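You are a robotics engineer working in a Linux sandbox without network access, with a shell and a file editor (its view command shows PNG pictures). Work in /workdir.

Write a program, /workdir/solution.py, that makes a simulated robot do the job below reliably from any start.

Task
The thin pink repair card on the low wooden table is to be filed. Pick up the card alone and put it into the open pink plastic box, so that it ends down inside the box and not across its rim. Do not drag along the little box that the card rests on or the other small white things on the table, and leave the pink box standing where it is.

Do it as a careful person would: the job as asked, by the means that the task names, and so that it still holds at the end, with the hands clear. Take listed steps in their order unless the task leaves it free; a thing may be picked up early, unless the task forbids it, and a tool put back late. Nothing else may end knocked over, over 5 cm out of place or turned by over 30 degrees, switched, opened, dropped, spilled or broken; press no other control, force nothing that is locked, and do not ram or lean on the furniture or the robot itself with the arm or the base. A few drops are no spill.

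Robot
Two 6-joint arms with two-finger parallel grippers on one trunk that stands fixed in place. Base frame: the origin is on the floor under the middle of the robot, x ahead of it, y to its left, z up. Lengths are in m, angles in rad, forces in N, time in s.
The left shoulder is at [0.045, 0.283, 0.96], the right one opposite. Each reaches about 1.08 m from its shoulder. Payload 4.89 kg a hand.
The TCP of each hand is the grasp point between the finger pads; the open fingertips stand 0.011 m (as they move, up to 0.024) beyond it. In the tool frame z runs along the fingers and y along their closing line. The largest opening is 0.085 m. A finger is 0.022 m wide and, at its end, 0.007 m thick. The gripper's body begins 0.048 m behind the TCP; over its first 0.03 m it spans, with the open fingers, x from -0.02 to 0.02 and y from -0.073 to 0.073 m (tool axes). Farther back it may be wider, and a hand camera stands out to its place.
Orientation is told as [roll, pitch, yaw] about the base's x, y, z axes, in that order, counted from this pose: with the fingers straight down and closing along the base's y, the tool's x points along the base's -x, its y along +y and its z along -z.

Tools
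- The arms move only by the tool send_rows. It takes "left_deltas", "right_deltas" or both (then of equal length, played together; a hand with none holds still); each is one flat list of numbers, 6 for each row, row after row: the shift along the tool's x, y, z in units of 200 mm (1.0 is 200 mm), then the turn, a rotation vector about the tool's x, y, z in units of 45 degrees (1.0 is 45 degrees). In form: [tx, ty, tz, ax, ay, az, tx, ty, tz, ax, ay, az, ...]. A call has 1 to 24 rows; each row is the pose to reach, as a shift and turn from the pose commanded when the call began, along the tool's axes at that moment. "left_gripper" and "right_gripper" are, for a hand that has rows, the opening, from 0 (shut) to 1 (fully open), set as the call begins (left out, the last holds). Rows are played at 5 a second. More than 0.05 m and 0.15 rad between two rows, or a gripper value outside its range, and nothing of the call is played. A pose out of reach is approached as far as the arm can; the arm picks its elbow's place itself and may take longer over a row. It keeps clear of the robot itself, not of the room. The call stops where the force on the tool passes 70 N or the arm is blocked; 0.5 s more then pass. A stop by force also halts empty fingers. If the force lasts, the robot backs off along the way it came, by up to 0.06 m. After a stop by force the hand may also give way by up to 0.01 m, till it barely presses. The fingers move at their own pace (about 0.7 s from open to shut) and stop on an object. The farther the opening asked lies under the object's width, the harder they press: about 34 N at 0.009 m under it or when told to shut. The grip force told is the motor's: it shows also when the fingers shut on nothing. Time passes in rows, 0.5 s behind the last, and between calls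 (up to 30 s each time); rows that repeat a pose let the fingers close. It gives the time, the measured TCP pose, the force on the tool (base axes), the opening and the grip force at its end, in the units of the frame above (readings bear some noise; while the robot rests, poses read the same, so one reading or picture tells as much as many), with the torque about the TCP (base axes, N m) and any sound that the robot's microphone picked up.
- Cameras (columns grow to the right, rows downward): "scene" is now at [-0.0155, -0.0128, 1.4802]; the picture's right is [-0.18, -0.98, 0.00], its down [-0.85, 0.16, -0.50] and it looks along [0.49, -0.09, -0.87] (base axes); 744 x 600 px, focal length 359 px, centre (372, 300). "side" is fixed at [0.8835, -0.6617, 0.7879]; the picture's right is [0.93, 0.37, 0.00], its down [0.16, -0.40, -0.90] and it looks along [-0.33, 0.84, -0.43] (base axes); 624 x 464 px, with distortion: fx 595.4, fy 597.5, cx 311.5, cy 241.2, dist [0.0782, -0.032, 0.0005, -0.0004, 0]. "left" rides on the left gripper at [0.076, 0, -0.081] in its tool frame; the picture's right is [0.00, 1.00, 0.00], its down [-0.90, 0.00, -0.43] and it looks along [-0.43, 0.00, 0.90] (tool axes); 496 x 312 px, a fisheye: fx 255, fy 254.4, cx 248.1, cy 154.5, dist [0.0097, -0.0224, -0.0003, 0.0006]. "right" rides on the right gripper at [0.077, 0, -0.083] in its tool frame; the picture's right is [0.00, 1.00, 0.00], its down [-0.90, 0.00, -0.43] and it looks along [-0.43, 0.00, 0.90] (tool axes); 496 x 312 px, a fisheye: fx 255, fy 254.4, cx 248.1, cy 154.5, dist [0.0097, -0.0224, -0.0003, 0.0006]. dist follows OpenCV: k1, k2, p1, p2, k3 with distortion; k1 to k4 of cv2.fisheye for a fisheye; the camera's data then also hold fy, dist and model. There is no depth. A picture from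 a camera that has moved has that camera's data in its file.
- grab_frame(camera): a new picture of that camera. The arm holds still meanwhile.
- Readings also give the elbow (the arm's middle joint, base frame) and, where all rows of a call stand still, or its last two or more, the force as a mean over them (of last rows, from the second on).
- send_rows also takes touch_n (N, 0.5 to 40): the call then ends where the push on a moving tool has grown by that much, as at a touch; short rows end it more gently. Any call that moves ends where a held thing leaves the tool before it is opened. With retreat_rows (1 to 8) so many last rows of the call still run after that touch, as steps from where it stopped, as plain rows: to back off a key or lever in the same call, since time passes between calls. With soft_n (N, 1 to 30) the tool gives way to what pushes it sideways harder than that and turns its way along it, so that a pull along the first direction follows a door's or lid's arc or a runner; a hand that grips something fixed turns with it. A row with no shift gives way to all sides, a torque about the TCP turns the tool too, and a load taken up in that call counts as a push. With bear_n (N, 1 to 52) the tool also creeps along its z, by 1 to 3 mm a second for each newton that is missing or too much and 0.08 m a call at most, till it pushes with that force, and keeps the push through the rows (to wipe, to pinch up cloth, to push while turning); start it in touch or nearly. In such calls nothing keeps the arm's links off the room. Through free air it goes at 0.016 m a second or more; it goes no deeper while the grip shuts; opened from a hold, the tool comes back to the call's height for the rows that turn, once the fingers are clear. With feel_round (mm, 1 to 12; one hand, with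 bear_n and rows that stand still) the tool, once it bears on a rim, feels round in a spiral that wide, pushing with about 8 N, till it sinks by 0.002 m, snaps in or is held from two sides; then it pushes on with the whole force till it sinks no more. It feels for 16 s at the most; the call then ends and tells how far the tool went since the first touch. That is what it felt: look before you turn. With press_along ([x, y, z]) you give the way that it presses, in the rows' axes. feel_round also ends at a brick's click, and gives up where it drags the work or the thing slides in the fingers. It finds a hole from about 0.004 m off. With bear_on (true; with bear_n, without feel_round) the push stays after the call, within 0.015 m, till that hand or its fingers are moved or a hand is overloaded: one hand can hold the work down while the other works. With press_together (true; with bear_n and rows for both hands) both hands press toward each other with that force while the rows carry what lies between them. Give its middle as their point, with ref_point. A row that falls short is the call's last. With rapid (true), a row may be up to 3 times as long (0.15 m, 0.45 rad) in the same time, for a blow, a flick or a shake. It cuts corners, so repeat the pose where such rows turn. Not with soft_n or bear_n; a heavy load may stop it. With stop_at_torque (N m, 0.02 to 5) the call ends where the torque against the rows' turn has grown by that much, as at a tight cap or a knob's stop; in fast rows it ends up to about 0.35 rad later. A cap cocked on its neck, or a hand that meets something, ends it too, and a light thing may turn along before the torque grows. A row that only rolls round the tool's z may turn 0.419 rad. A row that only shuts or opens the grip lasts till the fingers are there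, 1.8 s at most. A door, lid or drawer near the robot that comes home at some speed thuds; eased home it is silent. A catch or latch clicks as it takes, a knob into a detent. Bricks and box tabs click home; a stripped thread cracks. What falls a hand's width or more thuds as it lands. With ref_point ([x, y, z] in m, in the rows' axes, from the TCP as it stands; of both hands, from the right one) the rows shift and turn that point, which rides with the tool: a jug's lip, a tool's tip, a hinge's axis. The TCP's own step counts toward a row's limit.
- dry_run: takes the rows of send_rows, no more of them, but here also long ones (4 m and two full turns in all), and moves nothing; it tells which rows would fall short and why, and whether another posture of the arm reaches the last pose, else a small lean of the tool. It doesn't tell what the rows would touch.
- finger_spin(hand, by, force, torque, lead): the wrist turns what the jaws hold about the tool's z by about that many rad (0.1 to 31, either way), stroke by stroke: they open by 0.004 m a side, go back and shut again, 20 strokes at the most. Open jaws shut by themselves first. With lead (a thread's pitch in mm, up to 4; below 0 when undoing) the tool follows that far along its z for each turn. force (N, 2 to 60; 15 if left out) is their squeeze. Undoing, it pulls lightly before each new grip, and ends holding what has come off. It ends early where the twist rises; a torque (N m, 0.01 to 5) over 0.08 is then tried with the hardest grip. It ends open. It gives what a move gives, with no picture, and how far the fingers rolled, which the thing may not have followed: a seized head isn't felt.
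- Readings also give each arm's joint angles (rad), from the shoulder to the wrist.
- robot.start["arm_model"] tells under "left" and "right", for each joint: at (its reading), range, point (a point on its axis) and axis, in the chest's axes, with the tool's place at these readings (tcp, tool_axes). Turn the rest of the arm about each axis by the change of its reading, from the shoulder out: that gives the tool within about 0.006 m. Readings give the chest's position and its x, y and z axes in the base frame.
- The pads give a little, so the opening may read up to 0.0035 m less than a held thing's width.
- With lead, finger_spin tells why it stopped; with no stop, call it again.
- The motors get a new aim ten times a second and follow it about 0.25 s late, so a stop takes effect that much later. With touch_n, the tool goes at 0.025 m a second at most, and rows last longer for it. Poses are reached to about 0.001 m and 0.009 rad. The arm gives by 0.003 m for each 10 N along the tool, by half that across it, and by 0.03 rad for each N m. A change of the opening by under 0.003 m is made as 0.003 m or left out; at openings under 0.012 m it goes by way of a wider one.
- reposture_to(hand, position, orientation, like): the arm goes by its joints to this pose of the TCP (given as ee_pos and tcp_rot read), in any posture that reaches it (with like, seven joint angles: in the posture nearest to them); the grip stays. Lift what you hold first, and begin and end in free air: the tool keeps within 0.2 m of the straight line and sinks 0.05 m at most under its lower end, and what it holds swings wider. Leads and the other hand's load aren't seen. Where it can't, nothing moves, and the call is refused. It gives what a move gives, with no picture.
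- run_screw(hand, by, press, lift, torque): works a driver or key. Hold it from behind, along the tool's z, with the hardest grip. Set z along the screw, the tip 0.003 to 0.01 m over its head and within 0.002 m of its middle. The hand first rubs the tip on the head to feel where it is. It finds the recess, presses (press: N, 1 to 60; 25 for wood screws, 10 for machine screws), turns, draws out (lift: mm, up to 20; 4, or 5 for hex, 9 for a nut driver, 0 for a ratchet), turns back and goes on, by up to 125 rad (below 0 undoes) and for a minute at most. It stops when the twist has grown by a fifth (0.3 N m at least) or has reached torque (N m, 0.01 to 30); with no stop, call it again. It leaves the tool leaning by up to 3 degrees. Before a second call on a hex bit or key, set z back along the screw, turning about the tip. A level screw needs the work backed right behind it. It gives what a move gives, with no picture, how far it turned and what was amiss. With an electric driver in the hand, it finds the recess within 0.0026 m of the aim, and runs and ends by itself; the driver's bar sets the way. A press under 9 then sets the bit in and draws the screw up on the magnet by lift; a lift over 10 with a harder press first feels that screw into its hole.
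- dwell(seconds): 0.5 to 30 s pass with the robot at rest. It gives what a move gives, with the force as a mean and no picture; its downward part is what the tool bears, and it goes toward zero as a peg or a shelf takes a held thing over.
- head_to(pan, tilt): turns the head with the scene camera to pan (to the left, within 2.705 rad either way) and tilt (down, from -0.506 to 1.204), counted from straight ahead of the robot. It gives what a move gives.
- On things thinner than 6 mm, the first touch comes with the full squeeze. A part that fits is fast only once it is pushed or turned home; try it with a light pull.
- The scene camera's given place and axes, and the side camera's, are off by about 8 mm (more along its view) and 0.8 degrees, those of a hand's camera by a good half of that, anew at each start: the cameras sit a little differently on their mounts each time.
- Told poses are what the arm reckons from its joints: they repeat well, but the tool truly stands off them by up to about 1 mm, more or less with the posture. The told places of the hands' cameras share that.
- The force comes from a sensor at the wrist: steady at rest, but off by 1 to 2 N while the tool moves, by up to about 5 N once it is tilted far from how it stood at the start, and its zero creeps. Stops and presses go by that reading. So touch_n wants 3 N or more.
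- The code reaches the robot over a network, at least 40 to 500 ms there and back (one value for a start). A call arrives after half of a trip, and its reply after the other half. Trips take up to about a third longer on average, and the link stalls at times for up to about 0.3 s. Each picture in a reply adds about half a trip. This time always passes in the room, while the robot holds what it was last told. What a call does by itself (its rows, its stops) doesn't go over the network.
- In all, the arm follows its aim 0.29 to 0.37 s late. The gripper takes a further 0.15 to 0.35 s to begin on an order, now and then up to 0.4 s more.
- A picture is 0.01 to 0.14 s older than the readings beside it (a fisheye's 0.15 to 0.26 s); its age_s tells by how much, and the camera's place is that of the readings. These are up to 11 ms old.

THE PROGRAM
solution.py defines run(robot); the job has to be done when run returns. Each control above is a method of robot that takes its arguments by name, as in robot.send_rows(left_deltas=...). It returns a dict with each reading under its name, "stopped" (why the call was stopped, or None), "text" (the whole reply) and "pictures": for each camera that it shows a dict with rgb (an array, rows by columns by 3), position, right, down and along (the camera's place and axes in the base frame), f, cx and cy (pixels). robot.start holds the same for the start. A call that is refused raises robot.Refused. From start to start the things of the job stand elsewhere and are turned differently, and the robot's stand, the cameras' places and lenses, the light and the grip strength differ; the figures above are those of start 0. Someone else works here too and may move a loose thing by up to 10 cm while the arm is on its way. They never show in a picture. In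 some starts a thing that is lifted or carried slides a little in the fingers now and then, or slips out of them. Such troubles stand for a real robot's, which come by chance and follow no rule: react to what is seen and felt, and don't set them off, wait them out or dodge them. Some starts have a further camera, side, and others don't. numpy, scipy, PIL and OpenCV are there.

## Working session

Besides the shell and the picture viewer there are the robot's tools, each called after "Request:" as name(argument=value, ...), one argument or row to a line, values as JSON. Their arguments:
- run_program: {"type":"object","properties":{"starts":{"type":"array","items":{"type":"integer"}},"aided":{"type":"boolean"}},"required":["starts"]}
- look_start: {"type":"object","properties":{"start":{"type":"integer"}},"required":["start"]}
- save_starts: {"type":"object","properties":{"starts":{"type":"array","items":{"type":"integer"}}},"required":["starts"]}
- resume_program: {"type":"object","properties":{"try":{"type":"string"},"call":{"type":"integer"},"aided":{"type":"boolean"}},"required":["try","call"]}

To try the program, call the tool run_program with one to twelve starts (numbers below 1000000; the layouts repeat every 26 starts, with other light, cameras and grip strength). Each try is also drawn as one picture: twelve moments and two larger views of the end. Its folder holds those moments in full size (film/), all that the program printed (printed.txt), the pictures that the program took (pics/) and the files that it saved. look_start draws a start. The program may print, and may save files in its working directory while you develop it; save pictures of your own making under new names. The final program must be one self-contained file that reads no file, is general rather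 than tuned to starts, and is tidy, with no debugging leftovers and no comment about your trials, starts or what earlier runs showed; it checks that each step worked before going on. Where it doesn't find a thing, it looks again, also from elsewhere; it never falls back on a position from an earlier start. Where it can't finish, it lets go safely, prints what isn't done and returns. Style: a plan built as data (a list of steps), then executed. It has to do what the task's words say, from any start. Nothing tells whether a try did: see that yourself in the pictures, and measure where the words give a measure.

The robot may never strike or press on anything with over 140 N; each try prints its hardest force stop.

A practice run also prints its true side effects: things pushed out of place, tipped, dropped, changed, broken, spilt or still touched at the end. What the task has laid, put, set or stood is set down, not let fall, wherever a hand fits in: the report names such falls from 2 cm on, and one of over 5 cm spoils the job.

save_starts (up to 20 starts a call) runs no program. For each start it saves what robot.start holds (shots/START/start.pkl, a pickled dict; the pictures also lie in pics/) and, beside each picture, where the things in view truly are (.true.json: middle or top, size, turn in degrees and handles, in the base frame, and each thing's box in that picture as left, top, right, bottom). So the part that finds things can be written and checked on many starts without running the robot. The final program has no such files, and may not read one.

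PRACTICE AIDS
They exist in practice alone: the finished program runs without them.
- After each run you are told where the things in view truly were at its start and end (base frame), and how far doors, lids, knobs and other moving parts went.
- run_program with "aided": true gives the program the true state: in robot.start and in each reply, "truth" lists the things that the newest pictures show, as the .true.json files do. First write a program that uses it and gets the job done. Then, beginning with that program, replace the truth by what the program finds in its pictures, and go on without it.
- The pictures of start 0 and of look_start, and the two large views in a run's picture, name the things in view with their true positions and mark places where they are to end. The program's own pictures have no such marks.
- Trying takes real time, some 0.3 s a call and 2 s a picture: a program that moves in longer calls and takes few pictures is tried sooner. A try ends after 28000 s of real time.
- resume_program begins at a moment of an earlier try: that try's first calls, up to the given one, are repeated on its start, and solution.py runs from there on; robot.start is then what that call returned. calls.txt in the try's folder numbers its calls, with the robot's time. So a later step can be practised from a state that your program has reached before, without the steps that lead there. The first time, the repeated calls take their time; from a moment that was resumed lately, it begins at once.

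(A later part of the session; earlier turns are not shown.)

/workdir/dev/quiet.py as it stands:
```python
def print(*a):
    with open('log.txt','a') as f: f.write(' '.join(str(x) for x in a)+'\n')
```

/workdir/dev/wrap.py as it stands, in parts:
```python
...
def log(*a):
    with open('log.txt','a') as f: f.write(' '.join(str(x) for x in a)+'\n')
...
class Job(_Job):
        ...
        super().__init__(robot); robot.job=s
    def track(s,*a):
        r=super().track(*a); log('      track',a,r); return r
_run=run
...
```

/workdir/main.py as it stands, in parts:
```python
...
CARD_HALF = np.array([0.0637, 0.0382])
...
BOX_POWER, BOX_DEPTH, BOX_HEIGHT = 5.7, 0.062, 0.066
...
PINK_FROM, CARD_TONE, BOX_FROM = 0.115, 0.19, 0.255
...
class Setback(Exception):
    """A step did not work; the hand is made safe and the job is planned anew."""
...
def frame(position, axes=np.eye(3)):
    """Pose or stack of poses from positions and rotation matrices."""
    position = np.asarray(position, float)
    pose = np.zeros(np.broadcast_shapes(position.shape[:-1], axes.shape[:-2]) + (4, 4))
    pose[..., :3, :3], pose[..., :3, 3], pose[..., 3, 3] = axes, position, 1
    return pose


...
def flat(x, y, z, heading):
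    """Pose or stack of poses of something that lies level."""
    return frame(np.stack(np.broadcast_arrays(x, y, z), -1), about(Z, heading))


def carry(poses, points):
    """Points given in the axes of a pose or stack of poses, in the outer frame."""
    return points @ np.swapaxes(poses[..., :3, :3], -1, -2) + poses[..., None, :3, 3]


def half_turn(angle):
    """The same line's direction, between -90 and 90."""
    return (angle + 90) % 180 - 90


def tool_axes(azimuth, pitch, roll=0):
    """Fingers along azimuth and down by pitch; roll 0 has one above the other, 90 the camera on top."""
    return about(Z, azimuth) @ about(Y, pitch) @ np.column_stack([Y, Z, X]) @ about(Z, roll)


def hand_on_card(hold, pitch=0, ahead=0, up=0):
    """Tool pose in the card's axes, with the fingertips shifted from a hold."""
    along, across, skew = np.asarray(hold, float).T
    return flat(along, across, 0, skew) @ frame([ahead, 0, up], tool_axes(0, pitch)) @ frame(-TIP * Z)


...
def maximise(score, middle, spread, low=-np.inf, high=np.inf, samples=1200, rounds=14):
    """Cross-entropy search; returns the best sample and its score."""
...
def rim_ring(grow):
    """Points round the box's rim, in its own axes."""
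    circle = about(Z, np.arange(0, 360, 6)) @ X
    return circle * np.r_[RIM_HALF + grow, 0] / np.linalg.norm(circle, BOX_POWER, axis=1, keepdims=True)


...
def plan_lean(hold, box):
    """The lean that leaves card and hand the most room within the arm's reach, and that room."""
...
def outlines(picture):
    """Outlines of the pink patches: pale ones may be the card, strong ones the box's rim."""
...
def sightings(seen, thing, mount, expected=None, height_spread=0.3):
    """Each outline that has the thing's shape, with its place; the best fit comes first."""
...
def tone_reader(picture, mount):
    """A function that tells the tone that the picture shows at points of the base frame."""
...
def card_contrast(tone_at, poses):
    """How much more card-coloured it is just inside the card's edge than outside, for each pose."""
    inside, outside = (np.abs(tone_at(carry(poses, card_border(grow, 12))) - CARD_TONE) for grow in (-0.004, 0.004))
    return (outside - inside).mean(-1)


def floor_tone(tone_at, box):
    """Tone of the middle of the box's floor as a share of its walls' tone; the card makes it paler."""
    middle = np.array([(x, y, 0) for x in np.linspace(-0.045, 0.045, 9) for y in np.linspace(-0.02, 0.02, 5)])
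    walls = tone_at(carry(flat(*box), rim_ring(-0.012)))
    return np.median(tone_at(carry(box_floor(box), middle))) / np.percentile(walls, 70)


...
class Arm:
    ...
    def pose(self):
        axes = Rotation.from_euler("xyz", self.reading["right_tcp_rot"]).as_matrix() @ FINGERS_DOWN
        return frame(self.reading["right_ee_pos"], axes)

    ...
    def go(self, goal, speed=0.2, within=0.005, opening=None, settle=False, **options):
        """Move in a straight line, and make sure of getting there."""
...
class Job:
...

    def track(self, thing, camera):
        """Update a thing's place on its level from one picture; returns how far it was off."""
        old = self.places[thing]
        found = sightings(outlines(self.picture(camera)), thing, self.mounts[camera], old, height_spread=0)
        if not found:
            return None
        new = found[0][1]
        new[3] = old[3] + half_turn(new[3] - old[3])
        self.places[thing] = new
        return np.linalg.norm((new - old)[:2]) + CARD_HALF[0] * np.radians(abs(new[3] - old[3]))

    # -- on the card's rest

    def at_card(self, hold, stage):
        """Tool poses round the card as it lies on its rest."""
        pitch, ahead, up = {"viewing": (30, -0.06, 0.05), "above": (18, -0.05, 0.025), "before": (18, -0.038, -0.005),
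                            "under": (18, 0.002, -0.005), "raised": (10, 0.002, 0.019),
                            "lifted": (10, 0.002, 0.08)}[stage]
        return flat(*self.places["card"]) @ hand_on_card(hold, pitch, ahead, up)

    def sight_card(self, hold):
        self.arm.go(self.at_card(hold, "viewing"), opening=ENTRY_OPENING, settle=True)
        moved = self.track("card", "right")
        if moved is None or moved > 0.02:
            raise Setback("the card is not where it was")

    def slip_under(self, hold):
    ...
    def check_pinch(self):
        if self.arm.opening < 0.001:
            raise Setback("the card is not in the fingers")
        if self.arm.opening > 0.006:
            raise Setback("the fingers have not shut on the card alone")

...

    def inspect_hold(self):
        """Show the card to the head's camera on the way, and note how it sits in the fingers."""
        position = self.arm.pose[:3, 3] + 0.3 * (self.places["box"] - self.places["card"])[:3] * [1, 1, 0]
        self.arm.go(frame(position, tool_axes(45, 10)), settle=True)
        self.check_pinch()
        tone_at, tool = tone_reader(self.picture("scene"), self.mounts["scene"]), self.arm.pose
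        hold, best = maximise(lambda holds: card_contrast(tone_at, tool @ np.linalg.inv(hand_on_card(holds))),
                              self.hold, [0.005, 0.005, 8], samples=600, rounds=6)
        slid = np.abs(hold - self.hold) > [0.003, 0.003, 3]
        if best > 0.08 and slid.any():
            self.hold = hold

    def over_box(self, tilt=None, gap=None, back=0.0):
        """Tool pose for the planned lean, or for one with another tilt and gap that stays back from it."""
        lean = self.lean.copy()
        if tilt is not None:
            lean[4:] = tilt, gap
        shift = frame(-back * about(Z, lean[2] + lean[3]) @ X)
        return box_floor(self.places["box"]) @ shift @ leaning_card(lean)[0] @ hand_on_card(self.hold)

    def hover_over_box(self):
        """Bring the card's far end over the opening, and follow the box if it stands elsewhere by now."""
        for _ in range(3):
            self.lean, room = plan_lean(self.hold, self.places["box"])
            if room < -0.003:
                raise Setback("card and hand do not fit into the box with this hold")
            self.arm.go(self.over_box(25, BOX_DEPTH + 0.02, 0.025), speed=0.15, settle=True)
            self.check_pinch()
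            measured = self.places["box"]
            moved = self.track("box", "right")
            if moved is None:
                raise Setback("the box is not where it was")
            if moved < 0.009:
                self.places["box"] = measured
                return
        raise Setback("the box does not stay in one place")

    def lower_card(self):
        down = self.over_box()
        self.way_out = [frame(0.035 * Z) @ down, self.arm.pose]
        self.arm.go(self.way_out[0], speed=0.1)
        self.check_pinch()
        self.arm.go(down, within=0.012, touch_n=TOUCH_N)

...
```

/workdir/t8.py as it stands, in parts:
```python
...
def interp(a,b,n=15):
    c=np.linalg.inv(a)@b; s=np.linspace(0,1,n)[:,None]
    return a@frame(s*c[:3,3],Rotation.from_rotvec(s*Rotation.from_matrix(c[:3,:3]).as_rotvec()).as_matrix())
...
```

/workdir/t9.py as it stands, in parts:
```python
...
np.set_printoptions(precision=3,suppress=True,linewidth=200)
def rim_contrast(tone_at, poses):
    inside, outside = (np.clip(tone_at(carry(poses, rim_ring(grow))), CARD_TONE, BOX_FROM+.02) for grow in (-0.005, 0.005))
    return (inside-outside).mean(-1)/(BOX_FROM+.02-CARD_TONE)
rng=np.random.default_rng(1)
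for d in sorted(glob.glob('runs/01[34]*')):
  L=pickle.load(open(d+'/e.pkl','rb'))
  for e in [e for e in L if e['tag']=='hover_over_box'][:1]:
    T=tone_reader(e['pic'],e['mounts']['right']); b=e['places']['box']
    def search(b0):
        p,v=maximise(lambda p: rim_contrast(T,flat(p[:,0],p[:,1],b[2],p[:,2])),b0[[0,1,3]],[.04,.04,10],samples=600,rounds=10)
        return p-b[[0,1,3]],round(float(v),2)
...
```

View /workdir/o.png

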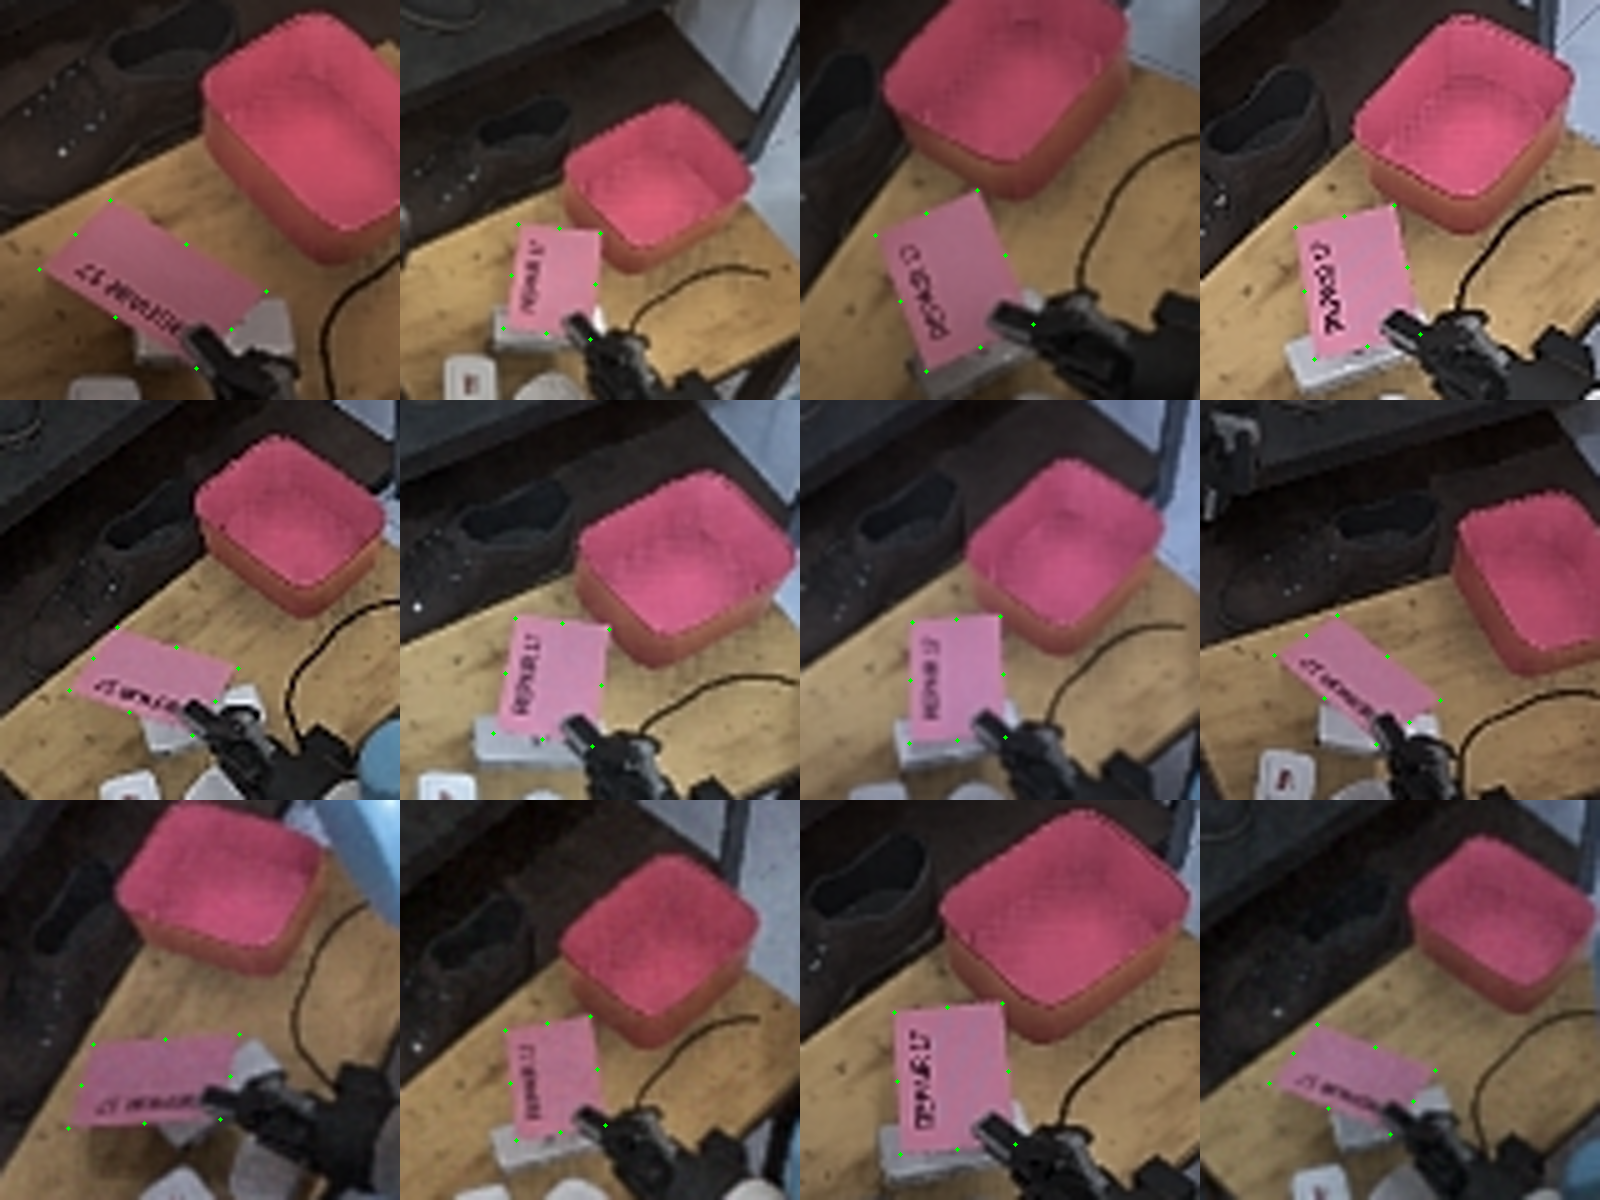

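```bash
cd /workdir && python - <<'E'
s=open('main.py').read()
s=s.replace('''def floor_tone(''','''def rim_contrast(tone_at, poses):
    """Share of the rim that has the box's tone just inside it and not outside, for each pose."""
    inside, outside = (np.interp(tone_at(carry(poses, rim_ring(grow))), [CARD_TONE, BOX_FROM + 0.02], [0, 1])
                       for grow in (-0.005, 0.005))
    return (inside - outside).mean(-1)


def floor_tone(''')
a=s.index('    def track('); b=s.index('    # -- on the card\'s rest')
s=s[:a]+'''    def locate(self, thing, camera, picture):
        """A thing's place on its known level and how far that is from where it was, if it shows."""
        old = self.places[thing]
        for _, new in sightings(outlines(picture), thing, self.mounts[camera], old, height_spread=0):
            new[3] = old[3] + half_turn(new[3] - old[3])
            return new, np.linalg.norm((new - old)[:2]) + CARD_HALF[0] * np.radians(abs(new[3] - old[3]))
        return None, None

'''+s[b:]
s=s.replace('''        moved = self.track("card", "right")
        if moved is None or moved > 0.02:
            raise Setback("the card is not where it was")
''','''        place, moved = self.locate("card", "right", self.picture("right"))
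        if place is None or moved > 0.02:
            raise Setback("the card is not where it was")
        self.places["card"] = place
''')
a=s.index('    def inspect_hold('); b=s.index('    def over_box(')
s=s[:a]+'''    def inspect_hold(self):
        """Show the card to the head's camera on the way; note if it has slid or the box was moved."""
        position = self.arm.pose[:3, 3] + 0.3 * (self.places["box"] - self.places["card"])[:3] * [1, 1, 0]
        self.arm.go(frame(position, tool_axes(45, 10)), settle=True)
        self.check_pinch()
        picture, tool = self.picture("scene"), self.arm.pose
        tone_at = tone_reader(picture, self.mounts["scene"])
        hold, best = maximise(lambda holds: card_contrast(tone_at, tool @ np.linalg.inv(hand_on_card(holds))),
                              self.hold, [0.005, 0.005, 8], samples=600, rounds=6)
        if best > 0.05 and (np.abs(hold - self.hold) > [0.004, 0.004, 3]).any():
            self.hold = hold
        place, moved = self.locate("box", "scene", picture)
        if place is not None and moved > 0.005:
            self.places["box"] = place

'''+s[b:]
a=s.index('    def hover_over_box('); b=s.index('    def lower_card(')
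s=s[:a]+'''    def hover_over_box(self):
        """Bring the card's far end over the opening, and make sure that the box still stands there."""
        box = self.places["box"]
        self.lean, room = plan_lean(self.hold, box)
        if room < -0.003:
            raise Setback("card and hand do not fit into the box with this hold")
        self.arm.go(self.over_box(25, BOX_DEPTH + 0.02, 0.025), speed=0.15, settle=True)
        self.check_pinch()
        tone_at = tone_reader(self.picture("right"), self.mounts["right"])
        _, best = maximise(lambda p: rim_contrast(tone_at, flat(p[:, 0], p[:, 1], box[2], p[:, 2])),
                           box[[0, 1, 3]], [0.04, 0.04, 10], samples=600, rounds=8)
        if rim_contrast(tone_at, flat(*box)) < max(0.75 * best, 0.2):
            raise Setback("the box is not where it was")

'''+s[b:]
open('main.py','w').write(s)
s=open('dev/wrap.py').read()
s=s.replace("def track(s,*a):\n        r=super().track(*a); log('      track',a,r); return r","def locate(s,*a):\n        r=super().locate(*a); log('      locate',a[:2],r); return r")
open('dev/wrap.py','w').write(s)
E
cat main.py dev/wrap.py > solution.py && python -c "import solution"; grep -n "mounts" runs/014*/log.txt | grep right | sed 's/.*mounts//' | awk 'NR%3==1' | cut -c1-200; python - <<'E'
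import re,glob,numpy as np
for f in sorted(glob.glob('/workdir/runs/01[34]*/log.txt')):
    t=open(f).read().split('\n')
    for i,l in enumerate(t):
        if l.startswith('measure_things'):
            g=lambda s,k: np.array(re.search(k+r' \[([^\]]*)\]',s).group(1).replace(',',' ').split(),float)
            print(f[14:25],((g(l,'card')[:3]-g(t[i+1],'card'))*1e3).round(1),g(l,'card')[3].round(1),((g(l,'box')[:3]-g(t[i+1],'box')-[0,0,.062])*1e3).round(1)); break
E
```

```text
 {'right': array([ 0.0052, -0.0002,  0.0084, -0.0047,  0.0002,  0.    ]), 'scene': array([-0.003 , -0.0011, -0.0018,  0.0046, -0.007 , -0.0063])}
 {'right': array([-0.0053, -0.002 , -0.0085, -0.0002,  0.0033, -0.0018]), 'scene': array([ 0.0007, -0.0007, -0.0033,  0.0068,  0.0061, -0.0062])}
 {'right': array([ 0.0018,  0.0028, -0.0052, -0.006 , -0.003 , -0.001 ]), 'scene': array([-0.0029, -0.0012,  0.0052, -0.0028, -0.0084, -0.0094])}
 {'right': array([ 0.0014,  0.0029, -0.0053, -0.0063, -0.0021, -0.0012]), 'scene': array([-0.0028, -0.0007,  0.005 , -0.0024, -0.0083, -0.0103])}
 {'right': array([-0.0004,  0.0046,  0.0009, -0.0104, -0.0036, -0.0038]), 'scene': array([-0.0013, -0.0001,  0.0025, -0.0023, -0.0028,  0.0032])}
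 {'right': array([ 0.0012,  0.0028, -0.0047, -0.0051, -0.0027, -0.0007]), 'scene': array([ 0.0054, -0.003 ,  0.0031,  0.0062,  0.0097, -0.0057])}
 {'right': array([-0.0043, -0.0017, -0.0015, -0.0025, -0.0009,  0.0016]), 'scene': array([-0.0054,  0.0026, -0.0005, -0.0118, -0.0096,  0.0097])}
 {'right': array([ 0.0004, -0.0028,  0.0038, -0.0023,  0.0009,  0.0017]), 'scene': array([ 0.0005, -0.0002,  0.0057, -0.0106, -0.0016,  0.0013])}
013_start0/ [0.2 0.  1.2] 45.0 [ 0.4  0.4 -0.1]
013_start1/ [ 1.  -0.2  1.7] 44.9 [0.6 0.2 0. ]
013_start18 [-0.3 -0.2  1.2] 44.9 [-0.1 -0.1 -1. ]
013_start4/ [-0.2  1.2  1.1] 45.1 [ 0.7  1.9 -1.5]
014_start26 [-0.8 -0.7  0.7] 45.0 [-0.9 -0.1 -0.8]
014_start27 [ 0.1 -0.8  0.5] 44.9 [ 0.  -0.3 -2.5]
014_start28 [0.6 0.  0.8] 44.8 [-0.1  0.3 -1. ]
014_start29 [ 0.3 -1.2  1.5] 44.8 [ 0.4 -1.5 -0.6]
014_start30 [1.5 0.3 1.7] 45.0 [ 1.9  0.6 -0.3]
014_start31 [0.2 0.2 1.1] 45.1 [ 1.7  0.7 -0.3]
014_start32 [0.  0.  1.1] 44.9 [ 0.7 -0.1 -1.1]
014_start33 [ 2.4 -0.9  1.2] 44.8 [ 2.1 -1.7 -0.3]
014_start34 [-0.3  0.1  1.3] 45.2 [-0.2 -0.2 -0.8]
014_start35 [-0.4  0.   1.6] 45.0 [ 0.6  0.6 -0.4]
014_start36 [0.1 0.  1.3] 45.0 [ 0.4  1.  -0.1]
014_start37 [-0.1  0.9  0.9] 45.0 [ 1.4  1.6 -1.4]
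```

Request:
run_program(
  starts=[27,28,34,38,39,40,41,42,43,44,45,46],
  aided=true,
)

```text
start 27: the program ran to its end; ended at 75 s after 47 calls; force stops 0; side effects: none; picture: runs/015_start27/film.png
truly, at the start (base frame, m): index card middle [0.612, 0.026, 0.33], turned 45.0 degrees; pink box top [0.882, -0.101, 0.304], turned -41.0 degrees; lid middle [0.612, 0.026, 0.324], turned 15.0 degrees; empty tack box middle [0.612, 0.026, 0.313], turned 15.0 degrees; lid middle [0.615, -0.049, 0.322], turned 145.0 degrees; empty earphone case middle [0.615, -0.049, 0.312], turned 145.0 degrees; power bank middle [0.703, -0.033, 0.311], turned 17.0 degrees; black plimsoll middle [0.461, 0.352, 0.25], turned -136.0 degrees; grey running shoe middle [0.304, 0.246, 0.287], turned 130.0 degrees; black cable middle [0.752, -0.146, 0.303]
truly, at the end (base frame, m): index card middle [0.879, -0.105, 0.305], turned -35.0 degrees; pink box top [0.882, -0.101, 0.304], turned -41.0 degrees; lid middle [0.612, 0.026, 0.324], turned 15.0 degrees; empty tack box middle [0.612, 0.026, 0.313], turned 15.0 degrees; lid middle [0.615, -0.049, 0.322], turned 145.0 degrees; empty earphone case middle [0.615, -0.049, 0.312], turned 145.0 degrees; black cable middle [0.752, -0.146, 0.303]; power bank middle [0.703, -0.033, 0.311], turned 17.0 degrees; black plimsoll middle [0.461, 0.352, 0.25], turned -136.0 degrees; grey running shoe middle [0.304, 0.246, 0.287], turned 130.0 degrees; pink lunch box middle [0.882, -0.101, 0.334], turned -41.0 degrees; low wooden table top [0.757, -0.064, 0.3], turned 45.0 degrees
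Done: the card lies in the pink box.

start 28: the program ran to its end; ended at 68 s after 47 calls; force stops 0; side effects: none; picture: runs/015_start28/film.png
truly, at the start (base frame, m): index card middle [0.577, 0.061, 0.33], turned 45.0 degrees; pink box top [0.873, -0.074, 0.304], turned 129.0 degrees; lid middle [0.577, 0.061, 0.324], turned 15.0 degrees; empty tack box middle [0.577, 0.061, 0.313], turned 15.0 degrees; lid middle [0.58, -0.014, 0.322], turned 145.0 degrees; empty earphone case middle [0.58, -0.014, 0.312], turned 145.0 degrees; power bank middle [0.668, 0.002, 0.311], turned 17.0 degrees; black cable middle [0.717, -0.111, 0.303]; black plimsoll middle [0.426, 0.388, 0.25], turned -136.0 degrees; grey running shoe middle [0.269, 0.281, 0.287], turned 130.0 degrees; pink lunch box middle [0.873, -0.074, 0.334], turned 129.0 degrees; black work shoe middle [0.955, 0.247, 0.519], turned -137.0 degrees
truly, at the end (base frame, m): index card middle [0.868, -0.079, 0.305], turned -50.0 degrees; pink box top [0.873, -0.074, 0.304], turned 129.0 degrees; lid middle [0.577, 0.061, 0.324], turned 15.0 degrees; empty tack box middle [0.577, 0.061, 0.313], turned 15.0 degrees; lid middle [0.58, -0.014, 0.322], turned 145.0 degrees; empty earphone case middle [0.58, -0.014, 0.312], turned 145.0 degrees; black cable middle [0.717, -0.111, 0.303]; power bank middle [0.668, 0.002, 0.311], turned 17.0 degrees; black plimsoll middle [0.426, 0.388, 0.25], turned -136.0 degrees; grey running shoe middle [0.269, 0.281, 0.287], turned 130.0 degrees; black work shoe middle [0.955, 0.247, 0.519], turned -137.0 degrees; pink lunch box middle [0.873, -0.074, 0.334], turned 129.0 degrees
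Done: the card lies in the pink box.

start 34: the program ran to its end; ended at 51 s after 33 calls; force stops 0; side effects: none; picture: runs/015_start34/film.png
truly, at the start (base frame, m): index card middle [0.577, 0.061, 0.33], turned 45.0 degrees; pink box top [0.853, -0.066, 0.304], turned 45.0 degrees; empty tack box middle [0.577, 0.061, 0.313], turned 15.0 degrees; lid middle [0.58, -0.014, 0.322], turned 145.0 degrees; empty earphone case middle [0.58, -0.014, 0.312], turned 145.0 degrees; power bank middle [0.668, 0.002, 0.311], turned 17.0 degrees; black cable middle [0.717, -0.111, 0.303]; black plimsoll middle [0.426, 0.388, 0.25], turned -136.0 degrees; grey running shoe middle [0.269, 0.281, 0.287], turned 130.0 degrees; black work shoe middle [0.955, 0.247, 0.519], turned -137.0 degrees; pink lunch box middle [0.853, -0.066, 0.334], turned 45.0 degrees
truly, at the end (base frame, m): index card middle [0.852, -0.063, 0.305], turned 43.0 degrees; pink box top [0.853, -0.066, 0.304], turned 45.0 degrees; lid middle [0.577, 0.061, 0.324], turned 15.0 degrees; empty tack box middle [0.577, 0.061, 0.313], turned 15.0 degrees; lid middle [0.58, -0.014, 0.322], turned 145.0 degrees; black cable middle [0.717, -0.111, 0.303]; empty earphone case middle [0.58, -0.014, 0.312], turned 145.0 degrees; power bank middle [0.668, 0.002, 0.311], turned 17.0 degrees; black plimsoll middle [0.426, 0.388, 0.25], turned -136.0 degrees; grey running shoe middle [0.269, 0.281, 0.287], turned 130.0 degrees; pink lunch box middle [0.853, -0.066, 0.334], turned 45.0 degrees; black work shoe middle [0.955, 0.247, 0.519], turned -137.0 degrees
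Done: the card lies in the pink box.

start 38: the program ran to its end; ended at 52 s after 33 calls; force stops 0; side effects: none; picture: runs/015_start38/film.png
truly, at the start (base frame, m): index card middle [0.577, 0.132, 0.33], turned 45.0 degrees; pink box top [0.852, -0.005, 0.304], turned -132.0 degrees; lid middle [0.577, 0.132, 0.324], turned 15.0 degrees; black cable middle [0.717, -0.04, 0.303]; empty tack box middle [0.577, 0.132, 0.313], turned 15.0 degrees; lid middle [0.58, 0.057, 0.322], turned 145.0 degrees; empty earphone case middle [0.58, 0.057, 0.312], turned 145.0 degrees
truly, at the end (base frame, m): index card middle [0.851, -0.002, 0.305], turned 46.0 degrees; pink box top [0.852, -0.005, 0.304], turned -132.0 degrees; black cable middle [0.717, -0.04, 0.303]; lid middle [0.58, 0.057, 0.322], turned 145.0 degrees; lid middle [0.577, 0.132, 0.324], turned 15.0 degrees; empty earphone case middle [0.58, 0.057, 0.312], turned 145.0 degrees; empty tack box middle [0.577, 0.132, 0.313], turned 15.0 degrees; power bank middle [0.668, 0.073, 0.311], turned 17.0 degrees
Done: the card lies in the pink box.

start 39: the program ran to its end; ended at 74 s after 47 calls; force stops 0; side effects: none; picture: runs/015_start39/film.png
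truly, at the start (base frame, m): index card middle [0.612, 0.096, 0.33], turned 45.0 degrees; pink box top [0.88, -0.009, 0.304], turned 134.0 degrees; lid middle [0.612, 0.096, 0.324], turned 15.0 degrees; empty tack box middle [0.612, 0.096, 0.313], turned 15.0 degrees; lid middle [0.615, 0.021, 0.322], turned 145.0 degrees; empty earphone case middle [0.615, 0.021, 0.312], turned 145.0 degrees; power bank middle [0.703, 0.038, 0.311], turned 17.0 degrees; black plimsoll middle [0.461, 0.423, 0.25], turned -136.0 degrees; black cable middle [0.752, -0.075, 0.303]; black work shoe middle [0.99, 0.282, 0.519], turned -137.0 degrees; grey running shoe middle [0.304, 0.317, 0.287], turned 130.0 degrees
truly, at the end (base frame, m): index card middle [0.877, -0.012, 0.305], turned -42.0 degrees; pink box top [0.88, -0.009, 0.304], turned 134.0 degrees; lid middle [0.612, 0.097, 0.324], turned 15.0 degrees; empty tack box middle [0.612, 0.097, 0.313], turned 15.0 degrees; lid middle [0.615, 0.021, 0.322], turned 145.0 degrees; empty earphone case middle [0.615, 0.021, 0.312], turned 145.0 degrees; power bank middle [0.703, 0.038, 0.311], turned 17.0 degrees; black cable middle [0.752, -0.075, 0.303]; black plimsoll middle [0.461, 0.423, 0.25], turned -136.0 degrees; black work shoe middle [0.99, 0.282, 0.519], turned -137.0 degrees; grey running shoe middle [0.304, 0.317, 0.287], turned 130.0 degrees
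Done: the card lies in the pink box.

start 40: the program ran to its end; ended at 70 s after 47 calls; force stops 0; side effects: none; picture: runs/015_start40/film.png
truly, at the start (base frame, m): index card middle [0.577, 0.061, 0.33], turned 45.0 degrees; pink box top [0.831, -0.06, 0.304], turned 135.0 degrees; lid middle [0.577, 0.061, 0.324], turned 15.0 degrees; empty tack box middle [0.577, 0.061, 0.313], turned 15.0 degrees; lid middle [0.58, -0.014, 0.322], turned 145.0 degrees; empty earphone case middle [0.58, -0.014, 0.312], turned 145.0 degrees; power bank middle [0.668, 0.002, 0.311], turned 17.0 degrees; black cable middle [0.717, -0.111, 0.303]
truly, at the end (base frame, m): index card middle [0.828, -0.064, 0.305], turned -40.0 degrees; pink box top [0.831, -0.06, 0.304], turned 135.0 degrees; lid middle [0.58, -0.014, 0.322], turned 145.0 degrees; empty earphone case middle [0.58, -0.014, 0.312], turned 145.0 degrees; lid middle [0.577, 0.061, 0.324], turned 15.0 degrees; black cable middle [0.717, -0.111, 0.303]; empty tack box middle [0.577, 0.061, 0.313], turned 15.0 degrees; power bank middle [0.668, 0.002, 0.311], turned 17.0 degrees; pink lunch box middle [0.831, -0.06, 0.334], turned 135.0 degrees
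Done: the card lies in the pink box.

start 41: the program ran to its end; ended at 81 s after 47 calls; force stops 0; side effects: none; picture: runs/015_start41/film.png
truly, at the start (base frame, m): index card middle [0.648, 0.061, 0.33], turned 45.0 degrees; pink box top [0.907, -0.064, 0.304], turned 141.0 degrees; black cable middle [0.788, -0.111, 0.303]; lid middle [0.651, -0.014, 0.322], turned 145.0 degrees; lid middle [0.648, 0.061, 0.324], turned 15.0 degrees; empty earphone case middle [0.651, -0.014, 0.312], turned 145.0 degrees; black plimsoll middle [0.496, 0.388, 0.25], turned -136.0 degrees; empty tack box middle [0.648, 0.061, 0.313], turned 15.0 degrees; power bank middle [0.739, 0.002, 0.311], turned 17.0 degrees; grey running shoe middle [0.339, 0.281, 0.287], turned 130.0 degrees; pink lunch box middle [0.907, -0.064, 0.334], turned 141.0 degrees; black work shoe middle [1.026, 0.247, 0.519], turned -137.0 degrees; navy running shoe middle [0.935, 0.447, 0.368], turned 138.0 degrees; low wooden table top [0.792, -0.028, 0.3], turned 45.0 degrees; black school shoe middle [0.466, 0.383, 0.148], turned -133.0 degrees
truly, at the end (base frame, m): index card middle [0.906, -0.067, 0.305], turned -35.0 degrees; pink box top [0.907, -0.064, 0.304], turned 141.0 degrees; lid middle [0.648, 0.061, 0.324], turned 15.0 degrees; lid middle [0.651, -0.014, 0.322], turned 145.0 degrees; black plimsoll middle [0.496, 0.388, 0.25], turned -136.0 degrees; empty tack box middle [0.648, 0.061, 0.313], turned 15.0 degrees; empty earphone case middle [0.651, -0.014, 0.312], turned 145.0 degrees; black cable middle [0.788, -0.111, 0.303]; grey running shoe middle [0.339, 0.281, 0.287], turned 130.0 degrees; power bank middle [0.739, 0.002, 0.311], turned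 17.0 degrees; black work shoe middle [1.026, 0.247, 0.519], turned -137.0 degrees; navy running shoe middle [0.935, 0.447, 0.368], turned 138.0 degrees; black school shoe middle [0.466, 0.383, 0.148], turned -133.0 degrees
Done: the card lies in the pink box.

start 42: the program ran to its end; ended at 61 s after 33 calls; force stops 0; side effects: none; picture: runs/015_start42/film.png
truly, at the start (base frame, m): index card middle [0.612, 0.096, 0.33], turned 45.0 degrees; pink box top [0.907, -0.052, 0.304], turned 47.0 degrees; black cable middle [0.752, -0.075, 0.303]; lid middle [0.612, 0.096, 0.324], turned 15.0 degrees; pink lunch box middle [0.907, -0.052, 0.334], turned 47.0 degrees; empty tack box middle [0.612, 0.096, 0.313], turned 15.0 degrees; black plimsoll middle [0.461, 0.423, 0.25], turned -136.0 degrees; lid middle [0.615, 0.021, 0.322], turned 145.0 degrees
truly, at the end (base frame, m): index card middle [0.907, -0.049, 0.305], turned 45.0 degrees; pink box top [0.907, -0.052, 0.304], turned 47.0 degrees; lid middle [0.615, 0.021, 0.322], turned 145.0 degrees; empty earphone case middle [0.615, 0.021, 0.312], turned 145.0 degrees; black cable middle [0.752, -0.075, 0.303]; lid middle [0.612, 0.096, 0.324], turned 15.0 degrees; power bank middle [0.703, 0.038, 0.311], turned 17.0 degrees; empty tack box middle [0.612, 0.097, 0.313], turned 15.0 degrees; black plimsoll middle [0.461, 0.423, 0.25], turned -136.0 degrees
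Done: the card lies in the pink box.

start 43: the program ran to its end; ended at 66 s after 47 calls; force stops 0; side effects: none; picture: runs/015_start43/film.png
truly, at the start (base frame, m): index card middle [0.648, 0.061, 0.33], turned 45.0 degrees; pink box top [0.902, -0.06, 0.304], turned 135.0 degrees; lid middle [0.648, 0.061, 0.324], turned 15.0 degrees; empty tack box middle [0.648, 0.061, 0.313], turned 15.0 degrees; grey running shoe middle [0.339, 0.281, 0.287], turned 130.0 degrees; black cable middle [0.788, -0.111, 0.303]; black plimsoll middle [0.496, 0.388, 0.25], turned -136.0 degrees; lid middle [0.651, -0.014, 0.322], turned 145.0 degrees; empty earphone case middle [0.651, -0.014, 0.312], turned 145.0 degrees; pink lunch box middle [0.902, -0.06, 0.334], turned 135.0 degrees; power bank middle [0.739, 0.002, 0.311], turned 17.0 degrees
truly, at the end (base frame, m): index card middle [0.9, -0.063, 0.305], turned -41.0 degrees; pink box top [0.902, -0.06, 0.304], turned 135.0 degrees; lid middle [0.648, 0.061, 0.324], turned 15.0 degrees; lid middle [0.651, -0.014, 0.322], turned 145.0 degrees; empty tack box middle [0.648, 0.061, 0.313], turned 15.0 degrees; empty earphone case middle [0.651, -0.014, 0.312], turned 145.0 degrees; grey running shoe middle [0.339, 0.281, 0.287], turned 130.0 degrees; black plimsoll middle [0.496, 0.388, 0.25], turned -136.0 degrees; black cable middle [0.788, -0.111, 0.303]; power bank middle [0.739, 0.002, 0.311], turned 17.0 degrees
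Done: the card lies in the pink box.

start 44: the program ran to its end; ended at 75 s after 47 calls; force stops 0; side effects: none; picture: runs/015_start44/film.png
truly, at the start (base frame, m): index card middle [0.577, 0.132, 0.33], turned 45.0 degrees; pink box top [0.831, 0.011, 0.304], turned 135.0 degrees; lid middle [0.577, 0.132, 0.324], turned 15.0 degrees; empty tack box middle [0.577, 0.132, 0.313], turned 15.0 degrees; black cable middle [0.717, -0.04, 0.303]; lid middle [0.58, 0.057, 0.322], turned 145.0 degrees; black work shoe middle [0.955, 0.318, 0.519], turned -137.0 degrees; power bank middle [0.668, 0.073, 0.311], turned 17.0 degrees; pink lunch box middle [0.831, 0.011, 0.334], turned 135.0 degrees; empty earphone case middle [0.58, 0.057, 0.312], turned 145.0 degrees
truly, at the end (base frame, m): index card middle [0.829, 0.008, 0.305], turned -41.0 degrees; pink box top [0.831, 0.011, 0.304], turned 135.0 degrees; lid middle [0.577, 0.132, 0.324], turned 15.0 degrees; empty tack box middle [0.577, 0.132, 0.313], turned 15.0 degrees; black cable middle [0.717, -0.04, 0.303]; lid middle [0.58, 0.057, 0.322], turned 145.0 degrees; black work shoe middle [0.955, 0.318, 0.519], turned -137.0 degrees; empty earphone case middle [0.58, 0.057, 0.312], turned 145.0 degrees; power bank middle [0.668, 0.073, 0.311], turned 17.0 degrees
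Done: the card lies in the pink box.

start 45: the program ran to its end; ended at 87 s after 47 calls; force stops 0; side effects: none; picture: runs/015_start45/film.png
truly, at the start (base frame, m): index card middle [0.612, 0.096, 0.33], turned 45.0 degrees; pink box top [0.866, -0.025, 0.304], turned 135.0 degrees; lid middle [0.612, 0.096, 0.324], turned 15.0 degrees; empty tack box middle [0.612, 0.096, 0.313], turned 15.0 degrees; lid middle [0.615, 0.021, 0.322], turned 145.0 degrees; empty earphone case middle [0.615, 0.021, 0.312], turned 145.0 degrees; power bank middle [0.703, 0.038, 0.311], turned 17.0 degrees; black cable middle [0.752, -0.075, 0.303]; grey running shoe middle [0.304, 0.317, 0.287], turned 130.0 degrees; black plimsoll middle [0.461, 0.423, 0.25], turned -136.0 degrees; pink lunch box middle [0.866, -0.025, 0.334], turned 135.0 degrees
truly, at the end (base frame, m): index card middle [0.864, -0.028, 0.305], turned -41.0 degrees; pink box top [0.866, -0.025, 0.304], turned 135.0 degrees; lid middle [0.612, 0.096, 0.324], turned 15.0 degrees; empty tack box middle [0.612, 0.096, 0.313], turned 15.0 degrees; lid middle [0.615, 0.021, 0.322], turned 145.0 degrees; empty earphone case middle [0.615, 0.021, 0.312], turned 145.0 degrees; power bank middle [0.703, 0.038, 0.311], turned 17.0 degrees; black cable middle [0.752, -0.075, 0.303]; grey running shoe middle [0.304, 0.317, 0.287], turned 130.0 degrees; black plimsoll middle [0.461, 0.423, 0.25], turned -136.0 degrees
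Done: the card lies in the pink box.

start 46: the program ran to its end; ended at 67 s after 47 calls; force stops 0; side effects: none; picture: runs/015_start46/film.png
truly, at the start (base frame, m): index card middle [0.577, 0.132, 0.33], turned 45.0 degrees; pink box top [0.831, 0.011, 0.304], turned 135.0 degrees; lid middle [0.577, 0.132, 0.324], turned 15.0 degrees; empty tack box middle [0.577, 0.132, 0.313], turned 15.0 degrees; lid middle [0.58, 0.057, 0.322], turned 145.0 degrees; empty earphone case middle [0.58, 0.057, 0.312], turned 145.0 degrees; black cable middle [0.717, -0.04, 0.303]; power bank middle [0.668, 0.073, 0.311], turned 17.0 degrees; pink lunch box middle [0.831, 0.011, 0.334], turned 135.0 degrees
truly, at the end (base frame, m): index card middle [0.829, 0.007, 0.305], turned -42.0 degrees; pink box top [0.831, 0.011, 0.304], turned 135.0 degrees; lid middle [0.577, 0.132, 0.324], turned 15.0 degrees; empty tack box middle [0.577, 0.132, 0.313], turned 15.0 degrees; lid middle [0.58, 0.057, 0.322], turned 145.0 degrees; empty earphone case middle [0.58, 0.057, 0.312], turned 145.0 degrees; black cable middle [0.717, -0.04, 0.303]; power bank middle [0.668, 0.073, 0.311], turned 17.0 degrees
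Done: the card lies in the pink box.
```

```bash
cd /workdir && cp main.py solution.py && grep -c FAIL runs/015*/log.txt | tr '\n' ' '
```

```text
runs/015_start27/log.txt:0 runs/015_start28/log.txt:0 runs/015_start34/log.txt:0 runs/015_start38/log.txt:0 runs/015_start39/log.txt:0 runs/015_start40/log.txt:0 runs/015_start41/log.txt:0 runs/015_start42/log.txt:0 runs/015_start43/log.txt:0 runs/015_start44/log.txt:0 runs/015_start45/log.txt:0 runs/015_start46/log.txt:0 
```

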